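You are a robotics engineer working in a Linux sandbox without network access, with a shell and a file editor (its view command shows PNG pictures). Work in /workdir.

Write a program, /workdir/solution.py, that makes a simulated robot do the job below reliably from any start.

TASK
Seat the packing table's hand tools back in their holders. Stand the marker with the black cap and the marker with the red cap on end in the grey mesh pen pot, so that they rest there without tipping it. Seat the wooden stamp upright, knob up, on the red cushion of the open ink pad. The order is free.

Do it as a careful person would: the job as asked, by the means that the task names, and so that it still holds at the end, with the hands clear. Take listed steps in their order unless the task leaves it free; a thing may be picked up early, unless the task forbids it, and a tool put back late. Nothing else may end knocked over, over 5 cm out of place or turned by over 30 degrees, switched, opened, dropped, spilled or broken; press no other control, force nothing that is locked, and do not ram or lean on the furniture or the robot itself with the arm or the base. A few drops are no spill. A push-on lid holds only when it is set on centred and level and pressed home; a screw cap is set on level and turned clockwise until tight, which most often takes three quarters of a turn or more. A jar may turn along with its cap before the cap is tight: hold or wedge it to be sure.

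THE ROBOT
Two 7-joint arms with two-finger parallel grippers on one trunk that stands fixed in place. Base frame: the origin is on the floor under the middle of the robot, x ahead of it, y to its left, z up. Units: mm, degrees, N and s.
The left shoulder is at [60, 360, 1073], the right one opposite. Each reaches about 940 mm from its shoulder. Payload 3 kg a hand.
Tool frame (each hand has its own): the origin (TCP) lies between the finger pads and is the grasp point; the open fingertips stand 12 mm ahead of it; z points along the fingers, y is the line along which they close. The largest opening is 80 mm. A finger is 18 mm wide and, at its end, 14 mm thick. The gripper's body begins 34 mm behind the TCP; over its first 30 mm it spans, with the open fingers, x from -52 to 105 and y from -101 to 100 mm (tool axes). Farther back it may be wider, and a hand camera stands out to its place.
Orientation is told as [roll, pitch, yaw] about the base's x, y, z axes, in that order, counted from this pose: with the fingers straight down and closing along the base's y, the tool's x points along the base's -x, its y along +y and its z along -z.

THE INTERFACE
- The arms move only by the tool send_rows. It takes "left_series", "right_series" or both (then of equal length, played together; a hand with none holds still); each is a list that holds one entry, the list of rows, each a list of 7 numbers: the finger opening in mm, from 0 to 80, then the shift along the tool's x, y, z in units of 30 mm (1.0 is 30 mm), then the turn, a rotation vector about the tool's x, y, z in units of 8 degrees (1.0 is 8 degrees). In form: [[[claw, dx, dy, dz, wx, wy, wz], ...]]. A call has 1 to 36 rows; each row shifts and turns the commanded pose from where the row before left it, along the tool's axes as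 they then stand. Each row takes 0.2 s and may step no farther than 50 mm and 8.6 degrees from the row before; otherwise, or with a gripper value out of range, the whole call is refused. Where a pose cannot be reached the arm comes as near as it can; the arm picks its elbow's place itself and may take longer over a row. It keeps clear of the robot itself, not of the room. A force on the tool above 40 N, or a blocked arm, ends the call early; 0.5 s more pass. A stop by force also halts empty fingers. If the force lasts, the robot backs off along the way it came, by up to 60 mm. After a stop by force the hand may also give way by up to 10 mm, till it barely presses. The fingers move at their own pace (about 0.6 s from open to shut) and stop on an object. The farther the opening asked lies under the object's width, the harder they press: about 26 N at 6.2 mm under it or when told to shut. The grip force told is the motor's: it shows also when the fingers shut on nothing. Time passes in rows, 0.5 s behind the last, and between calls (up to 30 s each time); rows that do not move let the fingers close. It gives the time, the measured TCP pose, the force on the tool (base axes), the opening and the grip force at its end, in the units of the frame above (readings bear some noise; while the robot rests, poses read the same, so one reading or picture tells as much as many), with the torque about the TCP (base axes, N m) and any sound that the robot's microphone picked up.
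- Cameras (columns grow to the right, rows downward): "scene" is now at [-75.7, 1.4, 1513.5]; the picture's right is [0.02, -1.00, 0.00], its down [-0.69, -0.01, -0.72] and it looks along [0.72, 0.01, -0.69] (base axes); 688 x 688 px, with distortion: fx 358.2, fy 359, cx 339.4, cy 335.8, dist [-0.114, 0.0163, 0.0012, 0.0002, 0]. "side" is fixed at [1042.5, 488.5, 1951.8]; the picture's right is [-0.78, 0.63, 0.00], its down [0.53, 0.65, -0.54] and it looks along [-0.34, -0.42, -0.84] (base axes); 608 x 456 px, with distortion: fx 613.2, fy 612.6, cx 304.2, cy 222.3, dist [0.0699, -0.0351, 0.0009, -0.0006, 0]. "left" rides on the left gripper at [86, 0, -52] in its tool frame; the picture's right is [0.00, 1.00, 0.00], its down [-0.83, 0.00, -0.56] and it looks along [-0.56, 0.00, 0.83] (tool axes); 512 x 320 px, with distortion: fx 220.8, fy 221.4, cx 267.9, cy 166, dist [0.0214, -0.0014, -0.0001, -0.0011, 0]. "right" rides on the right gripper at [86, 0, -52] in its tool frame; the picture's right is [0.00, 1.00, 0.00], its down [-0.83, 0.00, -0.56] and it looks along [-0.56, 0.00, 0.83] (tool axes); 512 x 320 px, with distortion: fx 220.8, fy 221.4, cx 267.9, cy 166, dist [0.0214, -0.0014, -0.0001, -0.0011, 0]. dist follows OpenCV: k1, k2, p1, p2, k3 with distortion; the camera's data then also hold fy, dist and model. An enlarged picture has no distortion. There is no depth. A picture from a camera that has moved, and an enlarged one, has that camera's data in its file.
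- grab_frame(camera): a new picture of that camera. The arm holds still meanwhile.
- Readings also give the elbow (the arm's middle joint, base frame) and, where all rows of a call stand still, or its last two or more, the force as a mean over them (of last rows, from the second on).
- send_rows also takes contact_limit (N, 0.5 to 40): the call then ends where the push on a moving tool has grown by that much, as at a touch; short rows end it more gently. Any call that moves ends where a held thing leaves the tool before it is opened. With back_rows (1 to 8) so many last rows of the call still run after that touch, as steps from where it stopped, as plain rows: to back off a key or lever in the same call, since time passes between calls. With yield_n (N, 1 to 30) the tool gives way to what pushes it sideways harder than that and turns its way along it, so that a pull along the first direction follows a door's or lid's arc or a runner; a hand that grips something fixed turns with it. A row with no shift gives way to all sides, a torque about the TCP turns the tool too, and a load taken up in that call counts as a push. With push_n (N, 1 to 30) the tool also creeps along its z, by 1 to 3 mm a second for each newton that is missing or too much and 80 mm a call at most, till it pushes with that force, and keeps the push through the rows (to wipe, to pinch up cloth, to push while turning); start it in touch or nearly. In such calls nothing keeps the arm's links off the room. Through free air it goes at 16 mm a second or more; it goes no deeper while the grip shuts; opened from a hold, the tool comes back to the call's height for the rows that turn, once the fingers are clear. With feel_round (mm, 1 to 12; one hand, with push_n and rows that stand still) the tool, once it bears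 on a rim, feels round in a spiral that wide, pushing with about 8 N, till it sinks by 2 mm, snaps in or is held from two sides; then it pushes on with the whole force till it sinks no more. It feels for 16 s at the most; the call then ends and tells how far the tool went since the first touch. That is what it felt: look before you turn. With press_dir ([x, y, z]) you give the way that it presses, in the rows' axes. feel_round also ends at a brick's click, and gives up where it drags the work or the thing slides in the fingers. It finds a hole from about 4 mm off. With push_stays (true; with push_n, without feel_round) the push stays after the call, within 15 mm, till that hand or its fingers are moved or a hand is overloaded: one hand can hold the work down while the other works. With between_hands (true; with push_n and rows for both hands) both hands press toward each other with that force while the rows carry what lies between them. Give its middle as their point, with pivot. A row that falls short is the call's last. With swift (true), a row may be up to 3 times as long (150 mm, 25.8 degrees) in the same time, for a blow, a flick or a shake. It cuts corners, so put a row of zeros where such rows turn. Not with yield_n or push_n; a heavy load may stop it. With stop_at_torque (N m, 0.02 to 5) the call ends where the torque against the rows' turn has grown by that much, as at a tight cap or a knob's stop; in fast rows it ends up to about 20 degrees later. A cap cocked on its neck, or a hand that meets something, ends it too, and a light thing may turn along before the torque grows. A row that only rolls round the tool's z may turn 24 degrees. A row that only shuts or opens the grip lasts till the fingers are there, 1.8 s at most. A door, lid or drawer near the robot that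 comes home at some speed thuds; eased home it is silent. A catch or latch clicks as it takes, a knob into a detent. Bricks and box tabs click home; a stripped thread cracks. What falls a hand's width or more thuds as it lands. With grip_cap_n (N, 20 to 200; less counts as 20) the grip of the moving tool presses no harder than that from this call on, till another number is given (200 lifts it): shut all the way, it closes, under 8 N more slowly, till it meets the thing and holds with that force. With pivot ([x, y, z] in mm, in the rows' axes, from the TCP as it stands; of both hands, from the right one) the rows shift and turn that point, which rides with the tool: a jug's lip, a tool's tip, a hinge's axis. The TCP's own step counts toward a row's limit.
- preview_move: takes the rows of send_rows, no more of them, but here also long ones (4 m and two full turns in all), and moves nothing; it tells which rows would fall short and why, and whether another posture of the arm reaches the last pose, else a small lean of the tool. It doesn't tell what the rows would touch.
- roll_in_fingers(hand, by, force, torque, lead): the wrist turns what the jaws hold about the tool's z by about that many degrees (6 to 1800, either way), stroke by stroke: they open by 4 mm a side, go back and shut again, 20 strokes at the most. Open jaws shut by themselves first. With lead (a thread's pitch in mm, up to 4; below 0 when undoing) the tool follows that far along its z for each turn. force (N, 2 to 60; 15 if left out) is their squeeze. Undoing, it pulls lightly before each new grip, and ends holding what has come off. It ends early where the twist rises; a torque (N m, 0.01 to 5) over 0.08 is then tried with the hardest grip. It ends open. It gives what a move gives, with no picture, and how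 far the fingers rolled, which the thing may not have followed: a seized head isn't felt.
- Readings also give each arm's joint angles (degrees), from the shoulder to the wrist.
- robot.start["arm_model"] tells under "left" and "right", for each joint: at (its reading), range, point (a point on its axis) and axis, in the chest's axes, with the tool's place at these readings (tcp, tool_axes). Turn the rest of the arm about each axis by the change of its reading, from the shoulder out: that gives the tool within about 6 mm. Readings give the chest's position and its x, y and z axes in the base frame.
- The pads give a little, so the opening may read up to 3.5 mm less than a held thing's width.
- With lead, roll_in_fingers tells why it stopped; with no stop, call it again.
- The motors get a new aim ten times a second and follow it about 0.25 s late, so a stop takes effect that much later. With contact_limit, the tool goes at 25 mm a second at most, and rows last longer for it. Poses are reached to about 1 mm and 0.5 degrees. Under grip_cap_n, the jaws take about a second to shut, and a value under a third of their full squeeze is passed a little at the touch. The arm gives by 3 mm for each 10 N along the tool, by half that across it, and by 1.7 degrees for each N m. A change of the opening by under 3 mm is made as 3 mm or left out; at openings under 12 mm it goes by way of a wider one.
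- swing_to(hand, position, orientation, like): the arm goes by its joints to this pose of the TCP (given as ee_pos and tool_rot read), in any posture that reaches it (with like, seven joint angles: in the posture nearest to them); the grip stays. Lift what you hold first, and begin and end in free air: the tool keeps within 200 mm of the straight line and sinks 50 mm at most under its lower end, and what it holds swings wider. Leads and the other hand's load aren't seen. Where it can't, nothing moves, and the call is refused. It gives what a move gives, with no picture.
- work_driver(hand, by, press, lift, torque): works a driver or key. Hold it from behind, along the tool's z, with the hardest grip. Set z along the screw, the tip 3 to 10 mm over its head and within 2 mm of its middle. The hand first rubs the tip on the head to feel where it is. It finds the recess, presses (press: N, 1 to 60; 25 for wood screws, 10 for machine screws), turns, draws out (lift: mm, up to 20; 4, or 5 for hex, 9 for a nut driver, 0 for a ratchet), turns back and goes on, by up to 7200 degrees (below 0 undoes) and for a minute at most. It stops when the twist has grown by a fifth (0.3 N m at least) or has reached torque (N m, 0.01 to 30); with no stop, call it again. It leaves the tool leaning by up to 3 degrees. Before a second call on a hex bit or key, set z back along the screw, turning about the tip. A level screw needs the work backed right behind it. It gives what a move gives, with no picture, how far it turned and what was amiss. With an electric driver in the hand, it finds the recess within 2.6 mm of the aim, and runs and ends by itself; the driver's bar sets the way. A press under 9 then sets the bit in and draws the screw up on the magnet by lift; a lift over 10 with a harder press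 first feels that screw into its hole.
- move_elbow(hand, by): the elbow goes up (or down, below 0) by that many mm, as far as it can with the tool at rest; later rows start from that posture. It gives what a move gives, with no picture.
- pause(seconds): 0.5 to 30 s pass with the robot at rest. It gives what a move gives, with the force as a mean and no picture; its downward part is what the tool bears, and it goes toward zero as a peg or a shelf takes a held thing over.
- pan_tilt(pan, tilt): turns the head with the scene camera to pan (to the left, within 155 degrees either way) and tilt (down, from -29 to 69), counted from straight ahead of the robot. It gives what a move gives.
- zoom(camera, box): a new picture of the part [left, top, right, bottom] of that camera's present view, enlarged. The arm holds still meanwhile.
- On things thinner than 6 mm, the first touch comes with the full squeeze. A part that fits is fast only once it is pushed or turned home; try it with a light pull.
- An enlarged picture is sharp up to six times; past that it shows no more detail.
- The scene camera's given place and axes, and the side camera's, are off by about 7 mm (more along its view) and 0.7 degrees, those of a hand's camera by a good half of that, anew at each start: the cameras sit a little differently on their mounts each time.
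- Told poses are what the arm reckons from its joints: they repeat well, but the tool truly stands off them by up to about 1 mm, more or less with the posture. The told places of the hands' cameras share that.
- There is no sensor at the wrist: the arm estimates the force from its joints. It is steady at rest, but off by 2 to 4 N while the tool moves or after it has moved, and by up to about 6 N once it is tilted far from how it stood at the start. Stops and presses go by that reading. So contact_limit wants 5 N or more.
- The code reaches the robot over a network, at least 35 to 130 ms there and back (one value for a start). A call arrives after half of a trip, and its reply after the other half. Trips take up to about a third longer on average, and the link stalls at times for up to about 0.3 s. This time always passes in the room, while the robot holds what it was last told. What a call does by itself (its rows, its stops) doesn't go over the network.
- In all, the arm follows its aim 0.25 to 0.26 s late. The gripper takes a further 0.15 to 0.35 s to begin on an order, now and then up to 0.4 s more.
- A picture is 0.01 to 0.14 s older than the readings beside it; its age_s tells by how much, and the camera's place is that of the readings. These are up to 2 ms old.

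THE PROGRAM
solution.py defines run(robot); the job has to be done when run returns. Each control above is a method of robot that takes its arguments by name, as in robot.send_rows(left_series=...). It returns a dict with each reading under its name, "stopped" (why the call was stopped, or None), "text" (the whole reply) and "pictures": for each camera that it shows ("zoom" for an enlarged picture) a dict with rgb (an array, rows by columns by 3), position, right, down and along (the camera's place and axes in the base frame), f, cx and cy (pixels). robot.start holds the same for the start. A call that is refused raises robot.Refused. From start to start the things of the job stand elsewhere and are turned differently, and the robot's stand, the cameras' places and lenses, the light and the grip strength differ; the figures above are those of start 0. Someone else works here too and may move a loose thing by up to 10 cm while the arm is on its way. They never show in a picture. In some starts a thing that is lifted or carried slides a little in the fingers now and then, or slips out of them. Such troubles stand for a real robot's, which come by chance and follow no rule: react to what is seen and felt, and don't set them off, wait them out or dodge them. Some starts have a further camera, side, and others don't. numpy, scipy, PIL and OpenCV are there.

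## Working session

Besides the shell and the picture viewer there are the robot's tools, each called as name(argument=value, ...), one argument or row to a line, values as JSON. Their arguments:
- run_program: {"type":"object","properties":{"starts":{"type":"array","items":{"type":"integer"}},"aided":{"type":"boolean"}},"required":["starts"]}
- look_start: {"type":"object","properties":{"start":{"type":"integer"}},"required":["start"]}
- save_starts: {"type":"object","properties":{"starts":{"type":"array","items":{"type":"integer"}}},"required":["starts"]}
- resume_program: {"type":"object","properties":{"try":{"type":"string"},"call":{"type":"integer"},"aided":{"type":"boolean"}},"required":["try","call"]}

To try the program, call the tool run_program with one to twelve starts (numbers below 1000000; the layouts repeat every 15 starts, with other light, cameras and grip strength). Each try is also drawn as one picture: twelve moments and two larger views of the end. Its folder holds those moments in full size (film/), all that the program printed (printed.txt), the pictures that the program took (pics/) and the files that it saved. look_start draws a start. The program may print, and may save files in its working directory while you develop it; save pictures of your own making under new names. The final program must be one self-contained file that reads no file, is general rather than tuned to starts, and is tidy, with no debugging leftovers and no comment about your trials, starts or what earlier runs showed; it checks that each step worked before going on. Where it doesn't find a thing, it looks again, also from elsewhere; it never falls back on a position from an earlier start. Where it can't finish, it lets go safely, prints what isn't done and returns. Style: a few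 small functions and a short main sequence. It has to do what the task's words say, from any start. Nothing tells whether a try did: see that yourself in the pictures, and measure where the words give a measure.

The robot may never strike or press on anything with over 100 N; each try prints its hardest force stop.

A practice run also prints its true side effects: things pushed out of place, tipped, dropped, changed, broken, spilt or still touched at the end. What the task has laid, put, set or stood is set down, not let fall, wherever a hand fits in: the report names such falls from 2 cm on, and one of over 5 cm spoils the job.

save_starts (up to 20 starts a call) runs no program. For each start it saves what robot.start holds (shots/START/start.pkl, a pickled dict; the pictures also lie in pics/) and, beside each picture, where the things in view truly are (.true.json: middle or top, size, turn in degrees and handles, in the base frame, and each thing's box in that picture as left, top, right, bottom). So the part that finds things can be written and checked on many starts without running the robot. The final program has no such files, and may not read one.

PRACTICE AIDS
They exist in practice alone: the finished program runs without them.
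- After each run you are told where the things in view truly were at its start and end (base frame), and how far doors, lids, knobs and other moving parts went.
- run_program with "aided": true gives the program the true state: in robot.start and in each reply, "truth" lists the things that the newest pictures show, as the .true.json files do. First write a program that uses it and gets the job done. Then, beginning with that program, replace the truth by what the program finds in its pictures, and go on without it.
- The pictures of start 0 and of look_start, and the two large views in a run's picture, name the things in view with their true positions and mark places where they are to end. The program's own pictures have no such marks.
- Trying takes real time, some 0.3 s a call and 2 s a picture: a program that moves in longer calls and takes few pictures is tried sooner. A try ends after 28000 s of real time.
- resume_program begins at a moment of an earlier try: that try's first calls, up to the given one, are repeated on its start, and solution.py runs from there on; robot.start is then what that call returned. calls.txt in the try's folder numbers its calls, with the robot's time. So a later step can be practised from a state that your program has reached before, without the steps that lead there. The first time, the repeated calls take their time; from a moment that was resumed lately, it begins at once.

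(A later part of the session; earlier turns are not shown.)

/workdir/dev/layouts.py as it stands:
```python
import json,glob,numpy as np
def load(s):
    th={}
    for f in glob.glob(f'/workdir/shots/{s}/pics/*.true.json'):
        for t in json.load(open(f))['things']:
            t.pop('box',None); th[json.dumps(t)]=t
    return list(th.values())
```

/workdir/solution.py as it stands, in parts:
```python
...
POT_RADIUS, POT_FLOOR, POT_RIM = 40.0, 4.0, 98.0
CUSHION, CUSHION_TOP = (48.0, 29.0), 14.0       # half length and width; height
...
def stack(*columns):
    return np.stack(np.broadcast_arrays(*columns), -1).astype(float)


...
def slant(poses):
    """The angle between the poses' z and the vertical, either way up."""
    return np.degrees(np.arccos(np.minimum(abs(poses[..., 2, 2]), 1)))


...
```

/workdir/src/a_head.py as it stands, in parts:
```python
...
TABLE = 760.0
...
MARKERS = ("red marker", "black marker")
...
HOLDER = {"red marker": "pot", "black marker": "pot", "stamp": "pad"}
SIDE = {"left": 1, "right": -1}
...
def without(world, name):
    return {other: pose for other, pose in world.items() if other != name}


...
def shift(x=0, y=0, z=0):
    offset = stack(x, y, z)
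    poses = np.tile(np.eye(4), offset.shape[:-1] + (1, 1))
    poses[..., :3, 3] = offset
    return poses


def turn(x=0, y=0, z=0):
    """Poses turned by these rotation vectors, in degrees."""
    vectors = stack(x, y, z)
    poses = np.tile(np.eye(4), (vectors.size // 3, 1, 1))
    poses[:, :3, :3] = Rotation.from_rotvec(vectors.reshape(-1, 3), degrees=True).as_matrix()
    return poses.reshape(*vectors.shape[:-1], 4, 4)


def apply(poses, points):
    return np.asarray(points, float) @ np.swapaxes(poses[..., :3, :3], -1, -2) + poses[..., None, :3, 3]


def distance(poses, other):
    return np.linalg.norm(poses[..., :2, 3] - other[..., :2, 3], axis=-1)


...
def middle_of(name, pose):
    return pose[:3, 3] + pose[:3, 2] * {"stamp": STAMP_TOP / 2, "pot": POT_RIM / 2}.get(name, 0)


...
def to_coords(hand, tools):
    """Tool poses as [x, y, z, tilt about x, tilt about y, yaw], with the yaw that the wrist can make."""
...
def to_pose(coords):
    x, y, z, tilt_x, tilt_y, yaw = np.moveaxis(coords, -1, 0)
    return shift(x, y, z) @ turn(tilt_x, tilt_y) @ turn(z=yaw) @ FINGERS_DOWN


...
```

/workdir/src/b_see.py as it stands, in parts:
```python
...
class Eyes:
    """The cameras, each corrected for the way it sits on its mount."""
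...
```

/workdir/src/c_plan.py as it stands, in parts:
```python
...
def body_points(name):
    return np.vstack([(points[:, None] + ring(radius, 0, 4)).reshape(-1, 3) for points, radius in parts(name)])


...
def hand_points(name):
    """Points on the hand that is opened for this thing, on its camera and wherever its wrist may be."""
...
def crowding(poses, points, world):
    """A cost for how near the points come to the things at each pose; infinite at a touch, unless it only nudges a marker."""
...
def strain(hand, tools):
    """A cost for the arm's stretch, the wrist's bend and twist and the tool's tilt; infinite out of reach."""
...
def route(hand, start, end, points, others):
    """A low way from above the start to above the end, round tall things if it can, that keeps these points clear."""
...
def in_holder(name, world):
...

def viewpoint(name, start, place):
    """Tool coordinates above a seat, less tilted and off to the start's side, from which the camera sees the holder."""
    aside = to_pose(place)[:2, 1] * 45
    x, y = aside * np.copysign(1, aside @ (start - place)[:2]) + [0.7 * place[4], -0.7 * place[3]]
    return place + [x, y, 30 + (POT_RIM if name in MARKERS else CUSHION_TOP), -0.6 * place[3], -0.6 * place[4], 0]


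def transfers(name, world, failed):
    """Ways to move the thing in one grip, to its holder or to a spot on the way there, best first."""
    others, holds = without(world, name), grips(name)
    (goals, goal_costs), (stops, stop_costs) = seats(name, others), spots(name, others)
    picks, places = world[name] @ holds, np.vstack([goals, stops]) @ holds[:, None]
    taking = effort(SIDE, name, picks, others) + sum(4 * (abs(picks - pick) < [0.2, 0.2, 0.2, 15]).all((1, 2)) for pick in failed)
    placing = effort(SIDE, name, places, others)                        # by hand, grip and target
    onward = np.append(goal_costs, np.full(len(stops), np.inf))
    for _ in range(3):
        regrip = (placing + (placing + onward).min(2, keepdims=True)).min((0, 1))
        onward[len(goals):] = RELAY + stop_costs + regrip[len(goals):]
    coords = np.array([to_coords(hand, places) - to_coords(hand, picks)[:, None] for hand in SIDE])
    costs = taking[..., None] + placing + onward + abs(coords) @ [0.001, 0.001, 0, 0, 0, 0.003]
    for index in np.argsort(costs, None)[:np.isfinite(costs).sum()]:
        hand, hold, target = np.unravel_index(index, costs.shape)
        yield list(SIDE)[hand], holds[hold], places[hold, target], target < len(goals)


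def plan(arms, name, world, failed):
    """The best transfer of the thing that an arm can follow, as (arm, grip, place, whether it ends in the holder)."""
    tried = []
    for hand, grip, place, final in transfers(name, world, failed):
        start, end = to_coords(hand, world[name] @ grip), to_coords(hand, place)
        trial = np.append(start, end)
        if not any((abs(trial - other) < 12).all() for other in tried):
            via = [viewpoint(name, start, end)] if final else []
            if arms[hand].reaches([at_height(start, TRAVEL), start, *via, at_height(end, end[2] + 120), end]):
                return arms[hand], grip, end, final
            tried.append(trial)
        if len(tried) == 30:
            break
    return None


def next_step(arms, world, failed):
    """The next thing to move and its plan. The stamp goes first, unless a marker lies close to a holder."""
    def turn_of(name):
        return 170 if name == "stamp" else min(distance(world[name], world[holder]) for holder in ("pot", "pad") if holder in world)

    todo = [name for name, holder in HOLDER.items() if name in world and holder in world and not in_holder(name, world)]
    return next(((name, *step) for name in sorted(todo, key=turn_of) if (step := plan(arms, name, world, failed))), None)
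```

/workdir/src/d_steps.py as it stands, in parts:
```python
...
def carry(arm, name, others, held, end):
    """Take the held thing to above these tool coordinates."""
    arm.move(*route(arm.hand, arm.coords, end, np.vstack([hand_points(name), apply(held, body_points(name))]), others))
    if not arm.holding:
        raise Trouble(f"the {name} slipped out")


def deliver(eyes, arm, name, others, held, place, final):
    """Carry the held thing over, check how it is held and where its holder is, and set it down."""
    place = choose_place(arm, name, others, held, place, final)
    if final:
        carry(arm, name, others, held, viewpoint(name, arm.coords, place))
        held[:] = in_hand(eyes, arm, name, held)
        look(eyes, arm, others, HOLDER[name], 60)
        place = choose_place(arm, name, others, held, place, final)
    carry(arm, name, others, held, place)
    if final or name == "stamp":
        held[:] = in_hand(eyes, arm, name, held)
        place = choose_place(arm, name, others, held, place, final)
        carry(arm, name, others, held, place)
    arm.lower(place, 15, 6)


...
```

```bash
cd /workdir/dev && cat > pl.py <<'E'
import os; os.environ['OMP_NUM_THREADS']='1'; os.environ['OPENBLAS_NUM_THREADS']='1'
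import sys,time
from layouts import load
for f in 'a_head b_see c_plan d_steps'.split(): exec(compile(open(f'/workdir/src/{f}.py').read(),f,'exec'))
np.set_printoptions(suppress=True,linewidth=200,precision=0)
CART={(674,253): (865, -330), (694,279): (915, -280), (688,280): (865, -280), (675,225): (865, -330), (707,267): (815, -330), (619,246): (815, -330), (654,219): (865, -380), (661,279): (865, -330),
                (736,255): (865, -330), (687,236): (865, -330), (703,225): (865, -330), (665,278): (865, -330), (728,282): (865, -280), (767,196): (865, -380), (747,260): (915, -330)}
def layout(s):
    w={}; ms=list(MARKERS)
    for t in load(s):
        n=t['name']
        if n=='marker pen': w[ms.pop()]=shift(*t['centre'])@turn(z=t['yaw'])@turn(y=90)
        elif n=='inspection stamp': w['stamp']=shift(*t['centre'][:2],TABLE)@turn(z=t['yaw'])
        elif n=='pen pot' and 'top' in t: w['pot']=shift(*t['top'][:2],TABLE)
        elif n=='ink pad' and 'top' in t:
            w['pad']=shift(*t['top'][:2],TABLE)@turn(z=t['yaw']); w['carton']=shift(*CART[tuple(int(v) for v in t['top'][:2])],TABLE)
    return w
class FakeArm:
    def __init__(s,h): s.hand=h
    def reaches(s,way): return True
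def solve(w,verbose=True):
    arms={h:FakeArm(h) for h in SIDE}; out=[]; n=0
    for _ in range(9):
        t=time.time(); st=next_step(arms,w,[])
        if not st: break
        name,arm,grip,place,final=st; n+=1
        pick=w[name]@grip; o=without(w,name); P=to_pose(place)
        way=route(arm.hand,to_coords(arm.hand,pick),viewpoint(name,to_coords(arm.hand,pick),place) if final else place,np.vstack([hand_points(name),apply(np.linalg.inv(grip),body_points(name))]),o)
        room=25/crowding(np.array([pick,P]),hand_points(name),o)
        out.append(f"   {name:12s} {arm.hand:5s} {'final' if final else 'relay'} {to_coords(arm.hand,pick)} -> {place} strain {strain(arm.hand,pick):.1f} {strain(arm.hand,P):.1f} way {strain(arm.hand,to_pose(way)).max():.1f} room {room} z {way[:,2].mean()-TABLE:.0f}/{way[:,2].max()-TABLE:.0f} t={time.time()-t:.1f}")
        w[name]=P@np.linalg.inv(grip)
    return all(in_holder(k,w) for k in HOLDER),n,out
def one(s):
    ok,n,out=solve(layout(s)); return f'layout {s} {ok} {n}\n'+'\n'.join(out)
if __name__=='__main__':
    from multiprocessing import Pool
    with Pool(2) as P:
        for t in P.imap(one,eval(sys.argv[1])): print(t,flush=True)
E
time python pl.py 'range(15)'
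```

```text
layout 0 True 3
   black marker right final [ 640. -118.  776.   43.   12.  -75.] -> [740.  60. 888. -23. -39. -30.] strain 1.7 0.5 way 1.7 room [36. 29.] z 131/256 t=1.9
   stamp        right final [ 783. -481.  825.   -6.  -29.  -12.] -> [674. 253. 839.  20. -22.  43.] strain 0.1 1.5 way inf room [52. 51.] z 106/131 t=4.7
   red marker   right final [ 683. -229.  776.   -9.  -34.  165.] -> [707.  57. 888.  -0. -55.   0.] strain 0.2 1.1 way 0.2 room [60. 21.] z 109/256 t=2.2
layout 1 True 3
   black marker left  final [ 699.  167.  776.    9.  -44. -169.] -> [863.  58. 888. -23. -39. -30.] strain 0.5 0.5 way 1.6 room [20. 29.] z 116/256 t=1.7
   stamp        right final [ 837. -307.  825.   19.  -41.   25.] -> [693. 279. 839.  28. -35.  39.] strain 0.5 2.4 way inf room [38. 47.] z 99/123 t=6.0
   red marker   left  final [ 668. -126.  776.  -18.  -36. -207.] -> [830.  55. 888.  -0. -50.   0.] strain 0.3 0.8 way 0.7 room [60. 21.] z 111/256 t=2.2
layout 2 True 3
   black marker right final [614. 120. 776. -32. -24. 126.] -> [796.  47. 888.  43. -25.  60.] strain 1.2 0.8 way 1.0 room [26. 30.] z 127/256 t=3.2
   stamp        right final [ 648. -441.  825.  -30.  -33.  -42.] -> [687. 280. 839.  20. -40.  27.] strain 0.5 2.4 way 1.9 room [60. 46.] z 100/123 t=8.5
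   red marker   right final [ 661. -230.  776.  -25.  -37.  146.] -> [760.  53. 888.  -0. -45.   0.] strain 0.5 0.5 way 0.5 room [60. 21.] z 114/256 t=2.8
layout 3 True 3
   black marker left  final [701.  93. 775.  -6.  19.  18.] -> [ 668.  -16.  880.  -52.   30. -120.] strain 0.4 1.6 way 1.9 room [13. 16.] z 110/248 t=3.2
   stamp        right final [ 801. -442.  825.   22.  -39.   30.] -> [674. 225. 839.   5. -45.   7.] strain 0.5 1.0 way 0.5 room [26. 46.] z 165/218 t=5.9
   red marker   right final [ 607. -348.  776.   45.   -6.  -98.] -> [656. -38. 888.  39. -23.  60.] strain 1.8 0.5 way 1.8 room [60.  9.] z 113/256 t=3.0
layout 4 True 3
   red marker   left  final [ 546. -158.  776.    1.  -40. -178.] -> [ 748. -171.  888.  -25.  -43.  -30.] strain 0.3 1.0 way 1.5 room [60. 30.] z 113/256 t=2.0
   stamp        left  final [ 573. -353.  825.  -25.  -17.  -56.] -> [707. 267. 839. -30.  -5. -80.] strain 2.0 0.1 way 1.9 room [60. 58.] z 96/123 t=5.2
   black marker left  final [ 569.   52.  776.   38.  -13. -109.] -> [ 723. -190.  888.   13.  -48.   15.] strain 0.3 2.4 way 1.2 room [60. 12.] z 114/256 t=1.3
layout 5 True 4
   red marker   right relay [ 740. -392.  773.    0.    0.   -4.] -> [726. -40. 773.   0.   0.   0.] strain 0.0 0.0 way 0.0 room [ 7. 52.] z 106/132 t=2.6
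   black marker right final [678. 155. 776.  -7. -44. 171.] -> [ 686. -294.  880.   32.   32.  135.] strain 0.5 0.5 way 0.5 room [17. 15.] z 125/248 t=2.2
   stamp        right final [ 595. -446.  825.   29.    9.  107.] -> [619. 246. 839.  27. -13.  65.] strain 0.1 0.1 way 1.3 room [60. 60.] z 137/184 t=3.8
   red marker   right final [628. -40. 776.  -0. -45. 180.] -> [ 645. -278.  880.  -23.  -39.  -30.] strain 0.5 0.5 way 0.5 room [60. 14.] z 109/248 t=1.1
layout 6 True 3
   stamp        right final [ 765. -525.  825.   11.  -28.   21.] -> [654. 219. 839.  24. -18.  52.] strain 0.1 0.1 way 1.1 room [60. 60.] z 98/123 t=1.1
   red marker   left  final [ 638. -105.  776.   14.  -32. -157.] -> [ 769. -216.  888.  -39.  -39.  -45.] strain 0.2 3.0 way inf room [60. 30.] z 113/256 t=0.8
   black marker right final [702. -12. 776.  23. -26. 221.] -> [ 790. -240.  888.  -28.  -48.  -30.] strain 1.7 1.1 way 1.7 room [57.  8.] z 109/256 t=1.0
layout 7 True 3
   red marker   left  final [ 602. -212.  776.   20.  -35. -150.] -> [ 803. -133.  888.  -35.  -35.  -45.] strain 1.7 1.9 way 1.8 room [43. 30.] z 118/256 t=0.6
   stamp        right final [ 648. -384.  825.   16.  -25.   33.] -> [661. 279. 839.  20. -22.  42.] strain 0.1 1.9 way inf room [60. 60.] z 98/123 t=2.2
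   black marker right final [712.  15. 776.  15. -31. 206.] -> [ 781. -165.  888.   39.  -39.   45.] strain 0.6 1.1 way 0.6 room [31. 20.] z 126/256 t=0.9
layout 8 True 5
   stamp        right relay [ 808. -443.  825.   -2.  -30.   -4.] -> [691.  80. 825.  -8. -29. -15.] strain 0.1 0.1 way 0.1 room [29. 58.] z 96/102 t=2.0
   stamp        left  final [691.  80. 825. -13.  -7. -60.] -> [ 736.  255.  839.  -12.    9. -125.] strain 0.0 0.0 way 0.0 room [52. 60.] z 101/123 t=1.9
   black marker left  relay [607. 120. 773.   0.   0. -82.] -> [642.  80. 773.   0.   0.   0.] strain 0.0 0.0 way 0.0 room [60. 56.] z 39/39 t=1.0
   black marker right final [635.  80. 776.  -0. -45. 180.] -> [787. -38. 888.  43. -12.  75.] strain 0.5 0.5 way 0.5 room [60. 29.] z 117/256 t=0.8
   red marker   right final [ 589. -148.  776.  -16.  -42.  159.] -> [750. -31. 888.  -0. -45.   0.] strain 0.5 0.5 way 0.5 room [60. 21.] z 114/256 t=0.8
layout 9 True 4
   black marker right relay [ 682. -121.  773.   -0.   -0.  115.] -> [ 716. -160.  773.    0.   -0.  180.] strain 0.0 0.0 way 0.0 room [60. 39.] z 39/39 t=1.5
   stamp        right final [ 765. -482.  825.   16.  -25.   33.] -> [687. 236. 839.  21. -21.  45.] strain 0.1 1.4 way inf room [60. 47.] z 120/170 t=3.7
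   black marker left  final [ 635. -160.  776.   -0.  -45. -180.] -> [ 648.   47.  888.  -32.   32. -135.] strain 0.5 0.5 way 0.5 room [42. 29.] z 142/256 t=3.0
   red marker   right final [ 658. -255.  776.  -35.  -19.  119.] -> [604.  42. 888.  -0. -50.   0.] strain 0.3 0.8 way 0.3 room [39. 21.] z 119/256 t=1.9
layout 10 True 3
   black marker right final [699.  82. 776. -13. -38. 161.] -> [800. -43. 888.  48. -13.  75.] strain 0.3 0.8 way 0.3 room [34. 30.] z 169/256 t=1.5
   stamp        left  final [ 619. -253.  825.  -25.  -17.  -56.] -> [703. 225. 839.  13. -27.  26.] strain 0.1 0.1 way 0.1 room [60. 60.] z 95/123 t=3.6
   red marker   right final [ 734. -375.  776.   35.   -1.  -91.] -> [763. -36. 888.  -0. -55.   0.] strain 0.8 1.1 way 0.8 room [ 8. 21.] z 127/256 t=0.9
layout 11 True 4
   black marker right final [610.  58. 776. -15. -37. 158.] -> [700. -82. 888.  48.  13. 105.] strain 0.3 0.8 way 0.3 room [34. 30.] z 155/256 t=1.7
   stamp        right final [ 760. -424.  825.   -9.  -29.  -17.] -> [665. 278. 839.  21. -22.  44.] strain 0.1 1.9 way inf room [60. 60.] z 143/212 t=2.3
   red marker   right relay [ 700. -260.  773.   -0.   -0.  105.] -> [ 606. -240.  773.    0.   -0.  180.] strain 0.0 0.0 way 0.0 room [53. 31.] z 41/48 t=1.2
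   red marker   left  final [ 599. -240.  776.   -0.  -45. -180.] -> [659. -75. 888.  -0. -45.   0.] strain 0.5 0.5 way 1.8 room [60. 21.] z 163/270 t=1.4
layout 12 True 4
   black marker left  final [ 612.  116.  776.   31.  -32. -136.] -> [799.  17. 888. -43. -12. -75.] strain 0.5 0.5 way 0.5 room [60. 29.] z 123/256 t=2.6
   stamp        right relay [ 704. -342.  825.    0.   -0.   45.] -> [ 691. -120.  825.    0.   -0.   60.] strain 0.0 0.0 way 0.0 room [60. 60.] z 98/102 t=6.3
   stamp        left  final [ 690. -120.  825.   -0.  -30.   -0.] -> [728. 282. 839.  27. -14.  63.] strain 0.1 0.1 way 0.1 room [51. 60.] z 96/123 t=4.3
   red marker   left  final [ 606. -215.  776.   -2.  -45. -182.] -> [762.  10. 888.  -0. -45.   0.] strain 0.5 0.5 way 0.5 room [60. 21.] z 113/256 t=2.0
layout 13 True 3
   black marker left  final [ 647.  -12.  776.   37.  -26. -125.] -> [809.   1. 888. -39. -23. -60.] strain 0.5 0.5 way 0.5 room [55. 29.] z 121/256 t=1.7
   stamp        right final [ 792. -438.  825.    9.  -44.   12.] -> [766. 196. 839.  24. -38.  32.] strain 0.6 2.4 way inf room [45. 37.] z 107/132 t=3.9
   red marker   left  final [ 634. -264.  776.   -1.  -45. -181.] -> [773.  -5. 888.  -0. -45.   0.] strain 2.0 0.5 way 1.7 room [60. 21.] z 113/256 t=0.9
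layout 14 True 5
   stamp        right relay [ 715. -445.  825.   -0.  -15.   -1.] -> [741. -40. 825.  -4. -14. -15.] strain 0.0 0.0 way 0.0 room [60. 60.] z 94/102 t=3.6
   stamp        left  final [741. -40. 825. -11. -11. -45.] -> [ 747.  260.  839.  -11.   10. -130.] strain 0.0 0.0 way 0.1 room [60. 60.] z 103/123 t=3.9
   black marker right final [739.  50. 776.  14. -43. 198.] -> [ 864. -144.  888.   -0.  -45.    0.] strain 0.5 0.5 way 0.8 room [60. 29.] z 113/256 t=1.9
   red marker   right relay [ 702. -348.  773.    0.   -0.   28.] -> [728. -40. 773.   0.  -0.   0.] strain 0.0 0.0 way 0.0 room [60. 52.] z 95/132 t=2.1
   red marker   right final [721. -40. 776.   0. -45. 180.] -> [ 832. -144.  888.   -0.  -45.    0.] strain 0.5 0.5 way 0.5 room [60. 21.] z 113/256 t=2.3
real	1m15.460s
user	1m16.837s
sys	0m1.912s
```

```bash
cd /workdir && python - <<'E'
s=open('src/c_plan.py').read()
i=s.index('def viewpoint'); j=s.index('def transfers')
s=s[:i]+'''def viewpoint(name, place, aside=0):
    """Tool coordinates above a seat, drawn back and aside, from which the hand's camera sees the holder."""
    back, upright, height = (0.7, 0.6, POT_RIM) if name in MARKERS else (1.3, 0, CUSHION_TOP)
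    x, y, _ = np.moveaxis(aside * to_pose(place)[..., :3, 1], -1, 0)
    tilt_x, tilt_y = place[..., 3], place[..., 4]
    return place + stack(x + back * tilt_y, y - back * tilt_x, height + 30, -upright * tilt_x, -upright * tilt_y, 0)


'''+s[j:]
s=s.replace('''    onward = np.append(goal_costs''','''    ends = np.array([to_coords(hand, places) for hand in SIDE])
    placing[..., :len(goals)] += [strain(hand, to_pose(viewpoint(name, end[:, :len(goals)]))) / 2 for hand, end in zip(SIDE, ends)]
    onward = np.append(goal_costs''')
s=s.replace('''    coords = np.array([to_coords(hand, places) - to_coords(hand, picks)[:, None] for hand in SIDE])
    costs = taking[..., None] + placing + onward + abs(coords) @ [0.001, 0.001, 0, 0, 0, 0.003]
''','''    travel = abs(ends - [to_coords(hand, picks)[:, None] for hand in SIDE]) @ [0.001, 0.001, 0, 0, 0, 0.003]
    costs = taking[..., None] + travel + placing + onward
''')
s=s.replace("via = [viewpoint(name, start, end)]","via = [viewpoint(name, end)]")
s=s.replace('''    """The next thing to move and its plan. The stamp goes first, unless a marker lies close to a holder."""
    def turn_of(name):
        return 170 if name == "stamp" else min(distance(world[name], world[holder]) for holder in ("pot", "pad") if holder in world)

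''','''    """The next thing to move and its plan: a marker beside the pad, else the stamp, else the marker nearer to the pot."""
    def urgency(name):
        to_pad, to_pot = (distance(world[name], world.get(holder, np.eye(4))) for holder in ("pad", "pot"))
        return (170, 0) if name == "stamp" else (min(to_pad, 171), to_pot)

''').replace("key=turn_of","key=urgency")
open('src/c_plan.py','w').write(s)
s=open('src/d_steps.py').read()
s=s.replace('''        carry(arm, name, others, held, viewpoint(name, arm.coords, place))
''','''        views = np.array([viewpoint(name, place, aside) for aside in (-45, 45)])
        costs = strain(arm.hand, to_pose(views)) + distance(to_pose(views), arm.pose) / 100
        carry(arm, name, others, held, views[costs.argmin()])
''')
open('src/d_steps.py','w').write(s)
s=open('dev/pl.py').read()
s=s.replace("viewpoint(name,to_coords(arm.hand,pick),place)","viewpoint(name,place)")
open('dev/pl.py','w').write(s)
E
cat > src/z_dev.py <<'E'


# ---------------------------------------------------------------- DEV ONLY
import pickle, time, builtins
np.set_printoptions(suppress=True, linewidth=200, precision=0)
REC, DEV = [], {"truth": [], "t0": time.time()}
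LOGF = open("log.txt", "w")
def LOG(*a):
    builtins.print(*a, file=LOGF, flush=True)
def print(*a):
    LOG("PRINT", *a); builtins.print(*a)

class Spy:
    def __init__(self, robot): self._r = robot
    def __getattr__(self, k):
        f = getattr(self._r, k)
        if k in ("start", "Refused"): return f
        def g(**kw):
            r = f(**kw)
            DEV["last"] = r
            if r.get("truth"): DEV["truth"] = r["truth"]
            if k == "preview_move" and "fall short" in r["text"]: LOG("  preview", r["text"][:200].replace("\n", " "))
            if k in ("send_rows", "swing_to"):
                h = kw.get("hand") or ("left" if "left_series" in kw else "right")
                LOG("  ", k, h, len(kw.get(h + "_series", [[]])[0]), kw.get("contact_limit", ""), "t", r["time_s"], r[h + "_ee_pos"], r[h + "_tool_rot"], "w", r[h + "_gripper_width"],
                    np.array(r[h + "_joint angles"]), (r["stopped"] or "")[:90], r.get("sound") or "")
            return r
        return g

_develop = Eyes.develop
def develop(self, camera, picture):
    p = _develop(self, camera, picture)
    q = {k: v for k, v in p.items() if k != "log"}; q["rgb"] = cv2.imencode(".jpg", p["rgb"], [1, 97, cv2.IMWRITE_JPEG_SAMPLING_FACTOR, cv2.IMWRITE_JPEG_SAMPLING_FACTOR_444])[1]
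    p["id"] = len(REC); REC.append(dict(picture=q, camera=camera, truth=DEV["last"].get("truth", []), fits=[], time=DEV["last"].get("time_s")))
    return p
Eyes.develop = develop

_fit = fit
def fit(picture, name, guesses, spread, about=None, pull=0.0):
    score, pose = _fit(picture, name, guesses, spread, about, pull)
    r = REC[picture["id"]]; r["fits"].append(dict(name=name, score=score, pose=pose, guess=np.reshape(guesses, (-1, 4, 4))[0], about=about))
    key = {"pot": "pen pot", "pad": "ink pad", "stamp": "inspection stamp", "red marker": "marker pen", "black marker": "marker pen"}.get(name)
    ts = [np.array(t.get("top", t.get("centre"))) for t in r["truth"] if t["name"] == key and ("top" if name == "pad" else "centre") in t]
    mid = middle_of(name, pose) + ([0, 0, 14] if name == "pad" else 0)
    err = min((mid - t for t in ts), key=np.linalg.norm) if ts else ""
    LOG(f"    fit #{picture['id']} {picture['camera']} f={picture['f']:.0f} {name}{' HELD' if about is not None else ''} {score:.2f}", mid, f"slant {slant(pose):.0f}", "err", err)
    return score, pose

_transfer = transfer
def transfer(eyes, world, failed, name, arm, grip, place, final):
    print("STEP", name, arm.hand, "final" if final else "relay", to_coords(arm.hand, world[name] @ grip), place)
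    _transfer(eyes, world, failed, name, arm, grip, place, final)
_survey = survey
def survey(eyes, before):
    w = _survey(eyes, before); LOG("SURVEY", {k: (middle_of(k, v).round().tolist(), round(slant(v))) for k, v in w.items()}, "real", round(time.time() - DEV["t0"]))
    return w
_run = run
def run(robot):
    try:
        _run(Spy(robot))
    finally:
        pickle.dump(REC, open("rec.pkl", "wb"))
E
cat > dev/make.sh <<'E'
cd /workdir
if [ "$1" = final ]; then cat src/[a-d]_*.py > solution.py; else cat src/[a-d]_*.py src/z_dev.py > solution.py; fi
python -m py_compile solution.py && wc solution.py; rm -rf __pycache__
E
sh dev/make.sh; cd dev; time python pl.py '[0,1,3,6,9,13]'
```

```text
  883  5617 43872 solution.py
layout 0 True 3
   stamp        right final [ 783. -481.  825.   -6.  -29.  -12.] -> [674. 253. 839.  20. -22.  43.] strain 0.1 1.5 way 0.1 room [52. 51.] z 100/123 t=2.1
   black marker right final [ 640. -118.  776.   43.   12.  -75.] -> [739.  59. 888. -12. -43. -15.] strain 1.7 0.5 way 1.7 room [36. 29.] z 124/256 t=1.6
   red marker   right final [ 683. -229.  776.   -9.  -34.  165.] -> [707.  57. 888.  -0. -55.   0.] strain 0.2 1.1 way 0.2 room [60. 21.] z 110/256 t=1.6
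layout 1 True 3
   black marker left  final [ 699.  167.  776.    8.  -39. -169.] -> [863.  58. 888. -25. -43. -30.] strain 0.3 0.8 way 0.8 room [21. 30.] z 114/256 t=2.7
   stamp        right final [ 837. -307.  825.   19.  -41.   25.] -> [693. 279. 839.  28. -35.  39.] strain 0.5 2.4 way 1.5 room [38. 47.] z 96/123 t=6.1
   red marker   left  final [ 668. -126.  776.  -18.  -36. -207.] -> [830.  55. 888.  -0. -50.   0.] strain 0.3 0.8 way 0.3 room [60. 21.] z 111/256 t=2.7
layout 3 True 3
   black marker left  final [701.  93. 775.  -6.  19.  18.] -> [ 668.  -16.  880.  -52.   30. -120.] strain 0.4 1.6 way 1.1 room [13. 16.] z 127/248 t=1.5
   stamp        right final [ 802. -442.  825.   15.  -26.   30.] -> [675. 225. 839.   4. -30.   7.] strain 0.1 1.4 way 0.1 room [20. 60.] z 158/222 t=2.8
   red marker   right final [ 607. -348.  776.   45.   -6.  -98.] -> [656. -38. 888.  39. -23.  60.] strain 1.8 0.5 way 1.8 room [60.  9.] z 113/256 t=1.7
layout 6 True 3
   stamp        right final [ 765. -525.  825.   11.  -28.   21.] -> [654. 219. 839.  24. -18.  52.] strain 0.1 0.1 way 0.1 room [60. 60.] z 95/123 t=1.2
   red marker   right final [ 645. -102.  776.   14.  -32.  203.] -> [ 791. -248.  880.   39.  -39.   45.] strain 3.5 1.1 way 3.0 room [59. 16.] z 107/248 t=1.9
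   black marker right final [702. -12. 776.  23. -26. 221.] -> [ 762. -224.  888.  -28.  -48.  -30.] strain 1.7 1.1 way 1.7 room [60. 21.] z 108/256 t=2.9
layout 9 True 4
   stamp        right final [ 765. -482.  825.   16.  -25.   33.] -> [687. 236. 839.  21. -21.  45.] strain 0.1 1.4 way 0.1 room [60. 47.] z 122/181 t=3.2
   black marker right relay [ 682. -121.  773.   -0.   -0.  115.] -> [ 716. -160.  773.    0.   -0.  180.] strain 0.0 0.0 way 0.0 room [60. 39.] z 39/39 t=1.6
   black marker left  final [ 635. -160.  776.   -0.  -45. -180.] -> [ 648.   47.  888.  -32.   32. -135.] strain 0.5 0.5 way 0.5 room [42. 29.] z 143/256 t=2.1
   red marker   right final [ 658. -255.  776.  -35.  -19.  119.] -> [604.  42. 888.  -0. -50.   0.] strain 0.3 0.8 way 0.3 room [39. 21.] z 133/256 t=5.5
layout 13 True 3
   stamp        right final [ 792. -438.  825.    9.  -44.   12.] -> [766. 196. 839.  24. -38.  32.] strain 0.6 2.4 way 2.2 room [45. 37.] z 136/181 t=4.6
   black marker left  final [ 647.  -12.  776.   37.  -26. -125.] -> [806.  -2. 888. -23. -39. -30.] strain 0.5 0.5 way 0.5 room [55. 29.] z 119/256 t=1.2
   red marker   left  final [ 634. -264.  776.   -1.  -45. -181.] -> [773.  -5. 888.  -0. -45.   0.] strain 2.0 0.5 way 1.7 room [60. 21.] z 113/256 t=2.1
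real	0m27.881s
user	0m30.850s
sys	0m0.967s
```

run_program(
  starts=[0,3],
  aided=true,
)

```text
start 0: the program ran to its end; ended at 226 s after 143 calls; force stops 0; side effects: none; picture: runs/009_start0/film.png
truly, at the start (base frame, mm): marker pen middle [626.0, -64.0, 769.0], turned 105.0 degrees; pen pot top [730.0, 57.0, 764.0], turned -12.0 degrees; marker pen middle [737.0, -243.0, 769.0], turned -15.0 degrees; inspection stamp middle [783.0, -481.0, 798.0], turned -147.0 degrees; ink pad top [674.0, 253.0, 774.0], turned -92.0 degrees; pen pot middle [730.0, 57.0, 809.0], turned -12.0 degrees; ink pad middle [710.0, 252.0, 768.0], turned -92.0 degrees
truly, at the end (base frame, mm): marker pen middle [748.0, 56.0, 831.0], turned -35.0 degrees; pen pot top [730.0, 57.0, 764.0], turned -12.0 degrees; marker pen middle [707.0, 60.0, 831.0], turned 85.0 degrees; inspection stamp middle [674.0, 253.0, 812.0], turned -91.0 degrees; ink pad top [674.0, 254.0, 774.0], turned -92.0 degrees
truly, parts that move: top drawer slides from 0 (shut) to 315 (open) mm: 0 at the start, 0 to 0 on the way, 0 at the end; check scale tare button slides from 0 (shut) to 2 (open) mm: -0 at the start, -0 to -0 on the way, -0 at the end; second drawer slides from 0 (shut) to 315 (open) mm: 0 at the start, 0 to 0 on the way, 0 at the end
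STEP stamp right final [ 784. -480.  825.   -6.  -29.  -12.] [672. 261. 839.  20. -22.  43.]
STEP black marker right final [ 641. -117.  776.   38.   11.  -74.] [743.  61. 888. -13. -48. -15.]
STEP red marker right final [ 685. -227.  776.   -9.  -34.  166.] [711.  59. 888.  -0. -55.   0.]
Looking again: the red marker has been moved
STEP red marker left final [ 686. -163.  776.   -8.  -44. -190.] [711.  59. 888.  -0. -45.   0.]
Done: both markers stand in the pot and the stamp sits on the pad.

start 3: the program ran to its end; ended at 367 s after 263 calls; force stops 0; side effects: none; picture: runs/009_start3/film.png
truly, at the start (base frame, mm): marker pen middle [654.0, 78.0, 769.0], turned 18.0 degrees; pen pot top [667.0, -18.0, 764.0], turned 82.0 degrees; marker pen middle [615.0, -293.0, 769.0], turned -98.0 degrees; inspection stamp middle [802.0, -442.0, 798.0], turned 165.0 degrees; ink pad top [675.0, 225.0, 774.0], turned -38.0 degrees; ink pad middle [697.0, 254.0, 768.0], turned -38.0 degrees; pen pot middle [667.0, -18.0, 809.0], turned 82.0 degrees
truly, at the end (base frame, mm): marker pen middle [681.0, -20.0, 831.0], turned -116.0 degrees; pen pot top [667.0, -18.0, 764.0], turned 82.0 degrees; marker pen middle [650.0, -18.0, 831.0], turned 5.0 degrees; inspection stamp middle [673.0, 224.0, 812.0], turned 135.0 degrees; ink pad top [675.0, 225.0, 774.0], turned -38.0 degrees
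truly, parts that move: top drawer slides from 0 (shut) to 315 (open) mm: 0 at the start, 0 to 0 on the way, 0 at the end; second drawer slides from 0 (shut) to 315 (open) mm: 0 at the start, 0 to 0 on the way, 0 at the end; check scale tare button slides from 0 (shut) to 2 (open) mm: -0 at the start, -0 to -0 on the way, -0 at the end
STEP black marker left final [700.  98. 775.  -6.  19.  18.] [ 668.  -14.  880.  -52.   30. -120.]
Setting the black marker down anew: the left hand was stopped on its way down
Setting the black marker down anew: the pot is out of sight
Setting the black marker down anew: the pot is out of sight
STEP stamp right final [ 805. -442.  825.   23.  -39.   31.] [674. 228. 839.   5. -45.   6.]
Looking again: the stamp slipped out
STEP stamp right final [ 710. -327.  776.  -29.  -36.  141.] [675. 228. 839.  35. -28.  52.]
Setting the stamp down anew: the pad has been moved
STEP black marker left final [ 644. -140.  779.   19.  -36. -152.] [ 687.  -10.  888.  -43.   25. -120.]
STEP red marker right final [ 604. -345.  776.   45.   -6.  -97.] [644. -16. 888.  -0. -45.   0.]
Done: both markers stand in the pot and the stamp sits on the pad.
```

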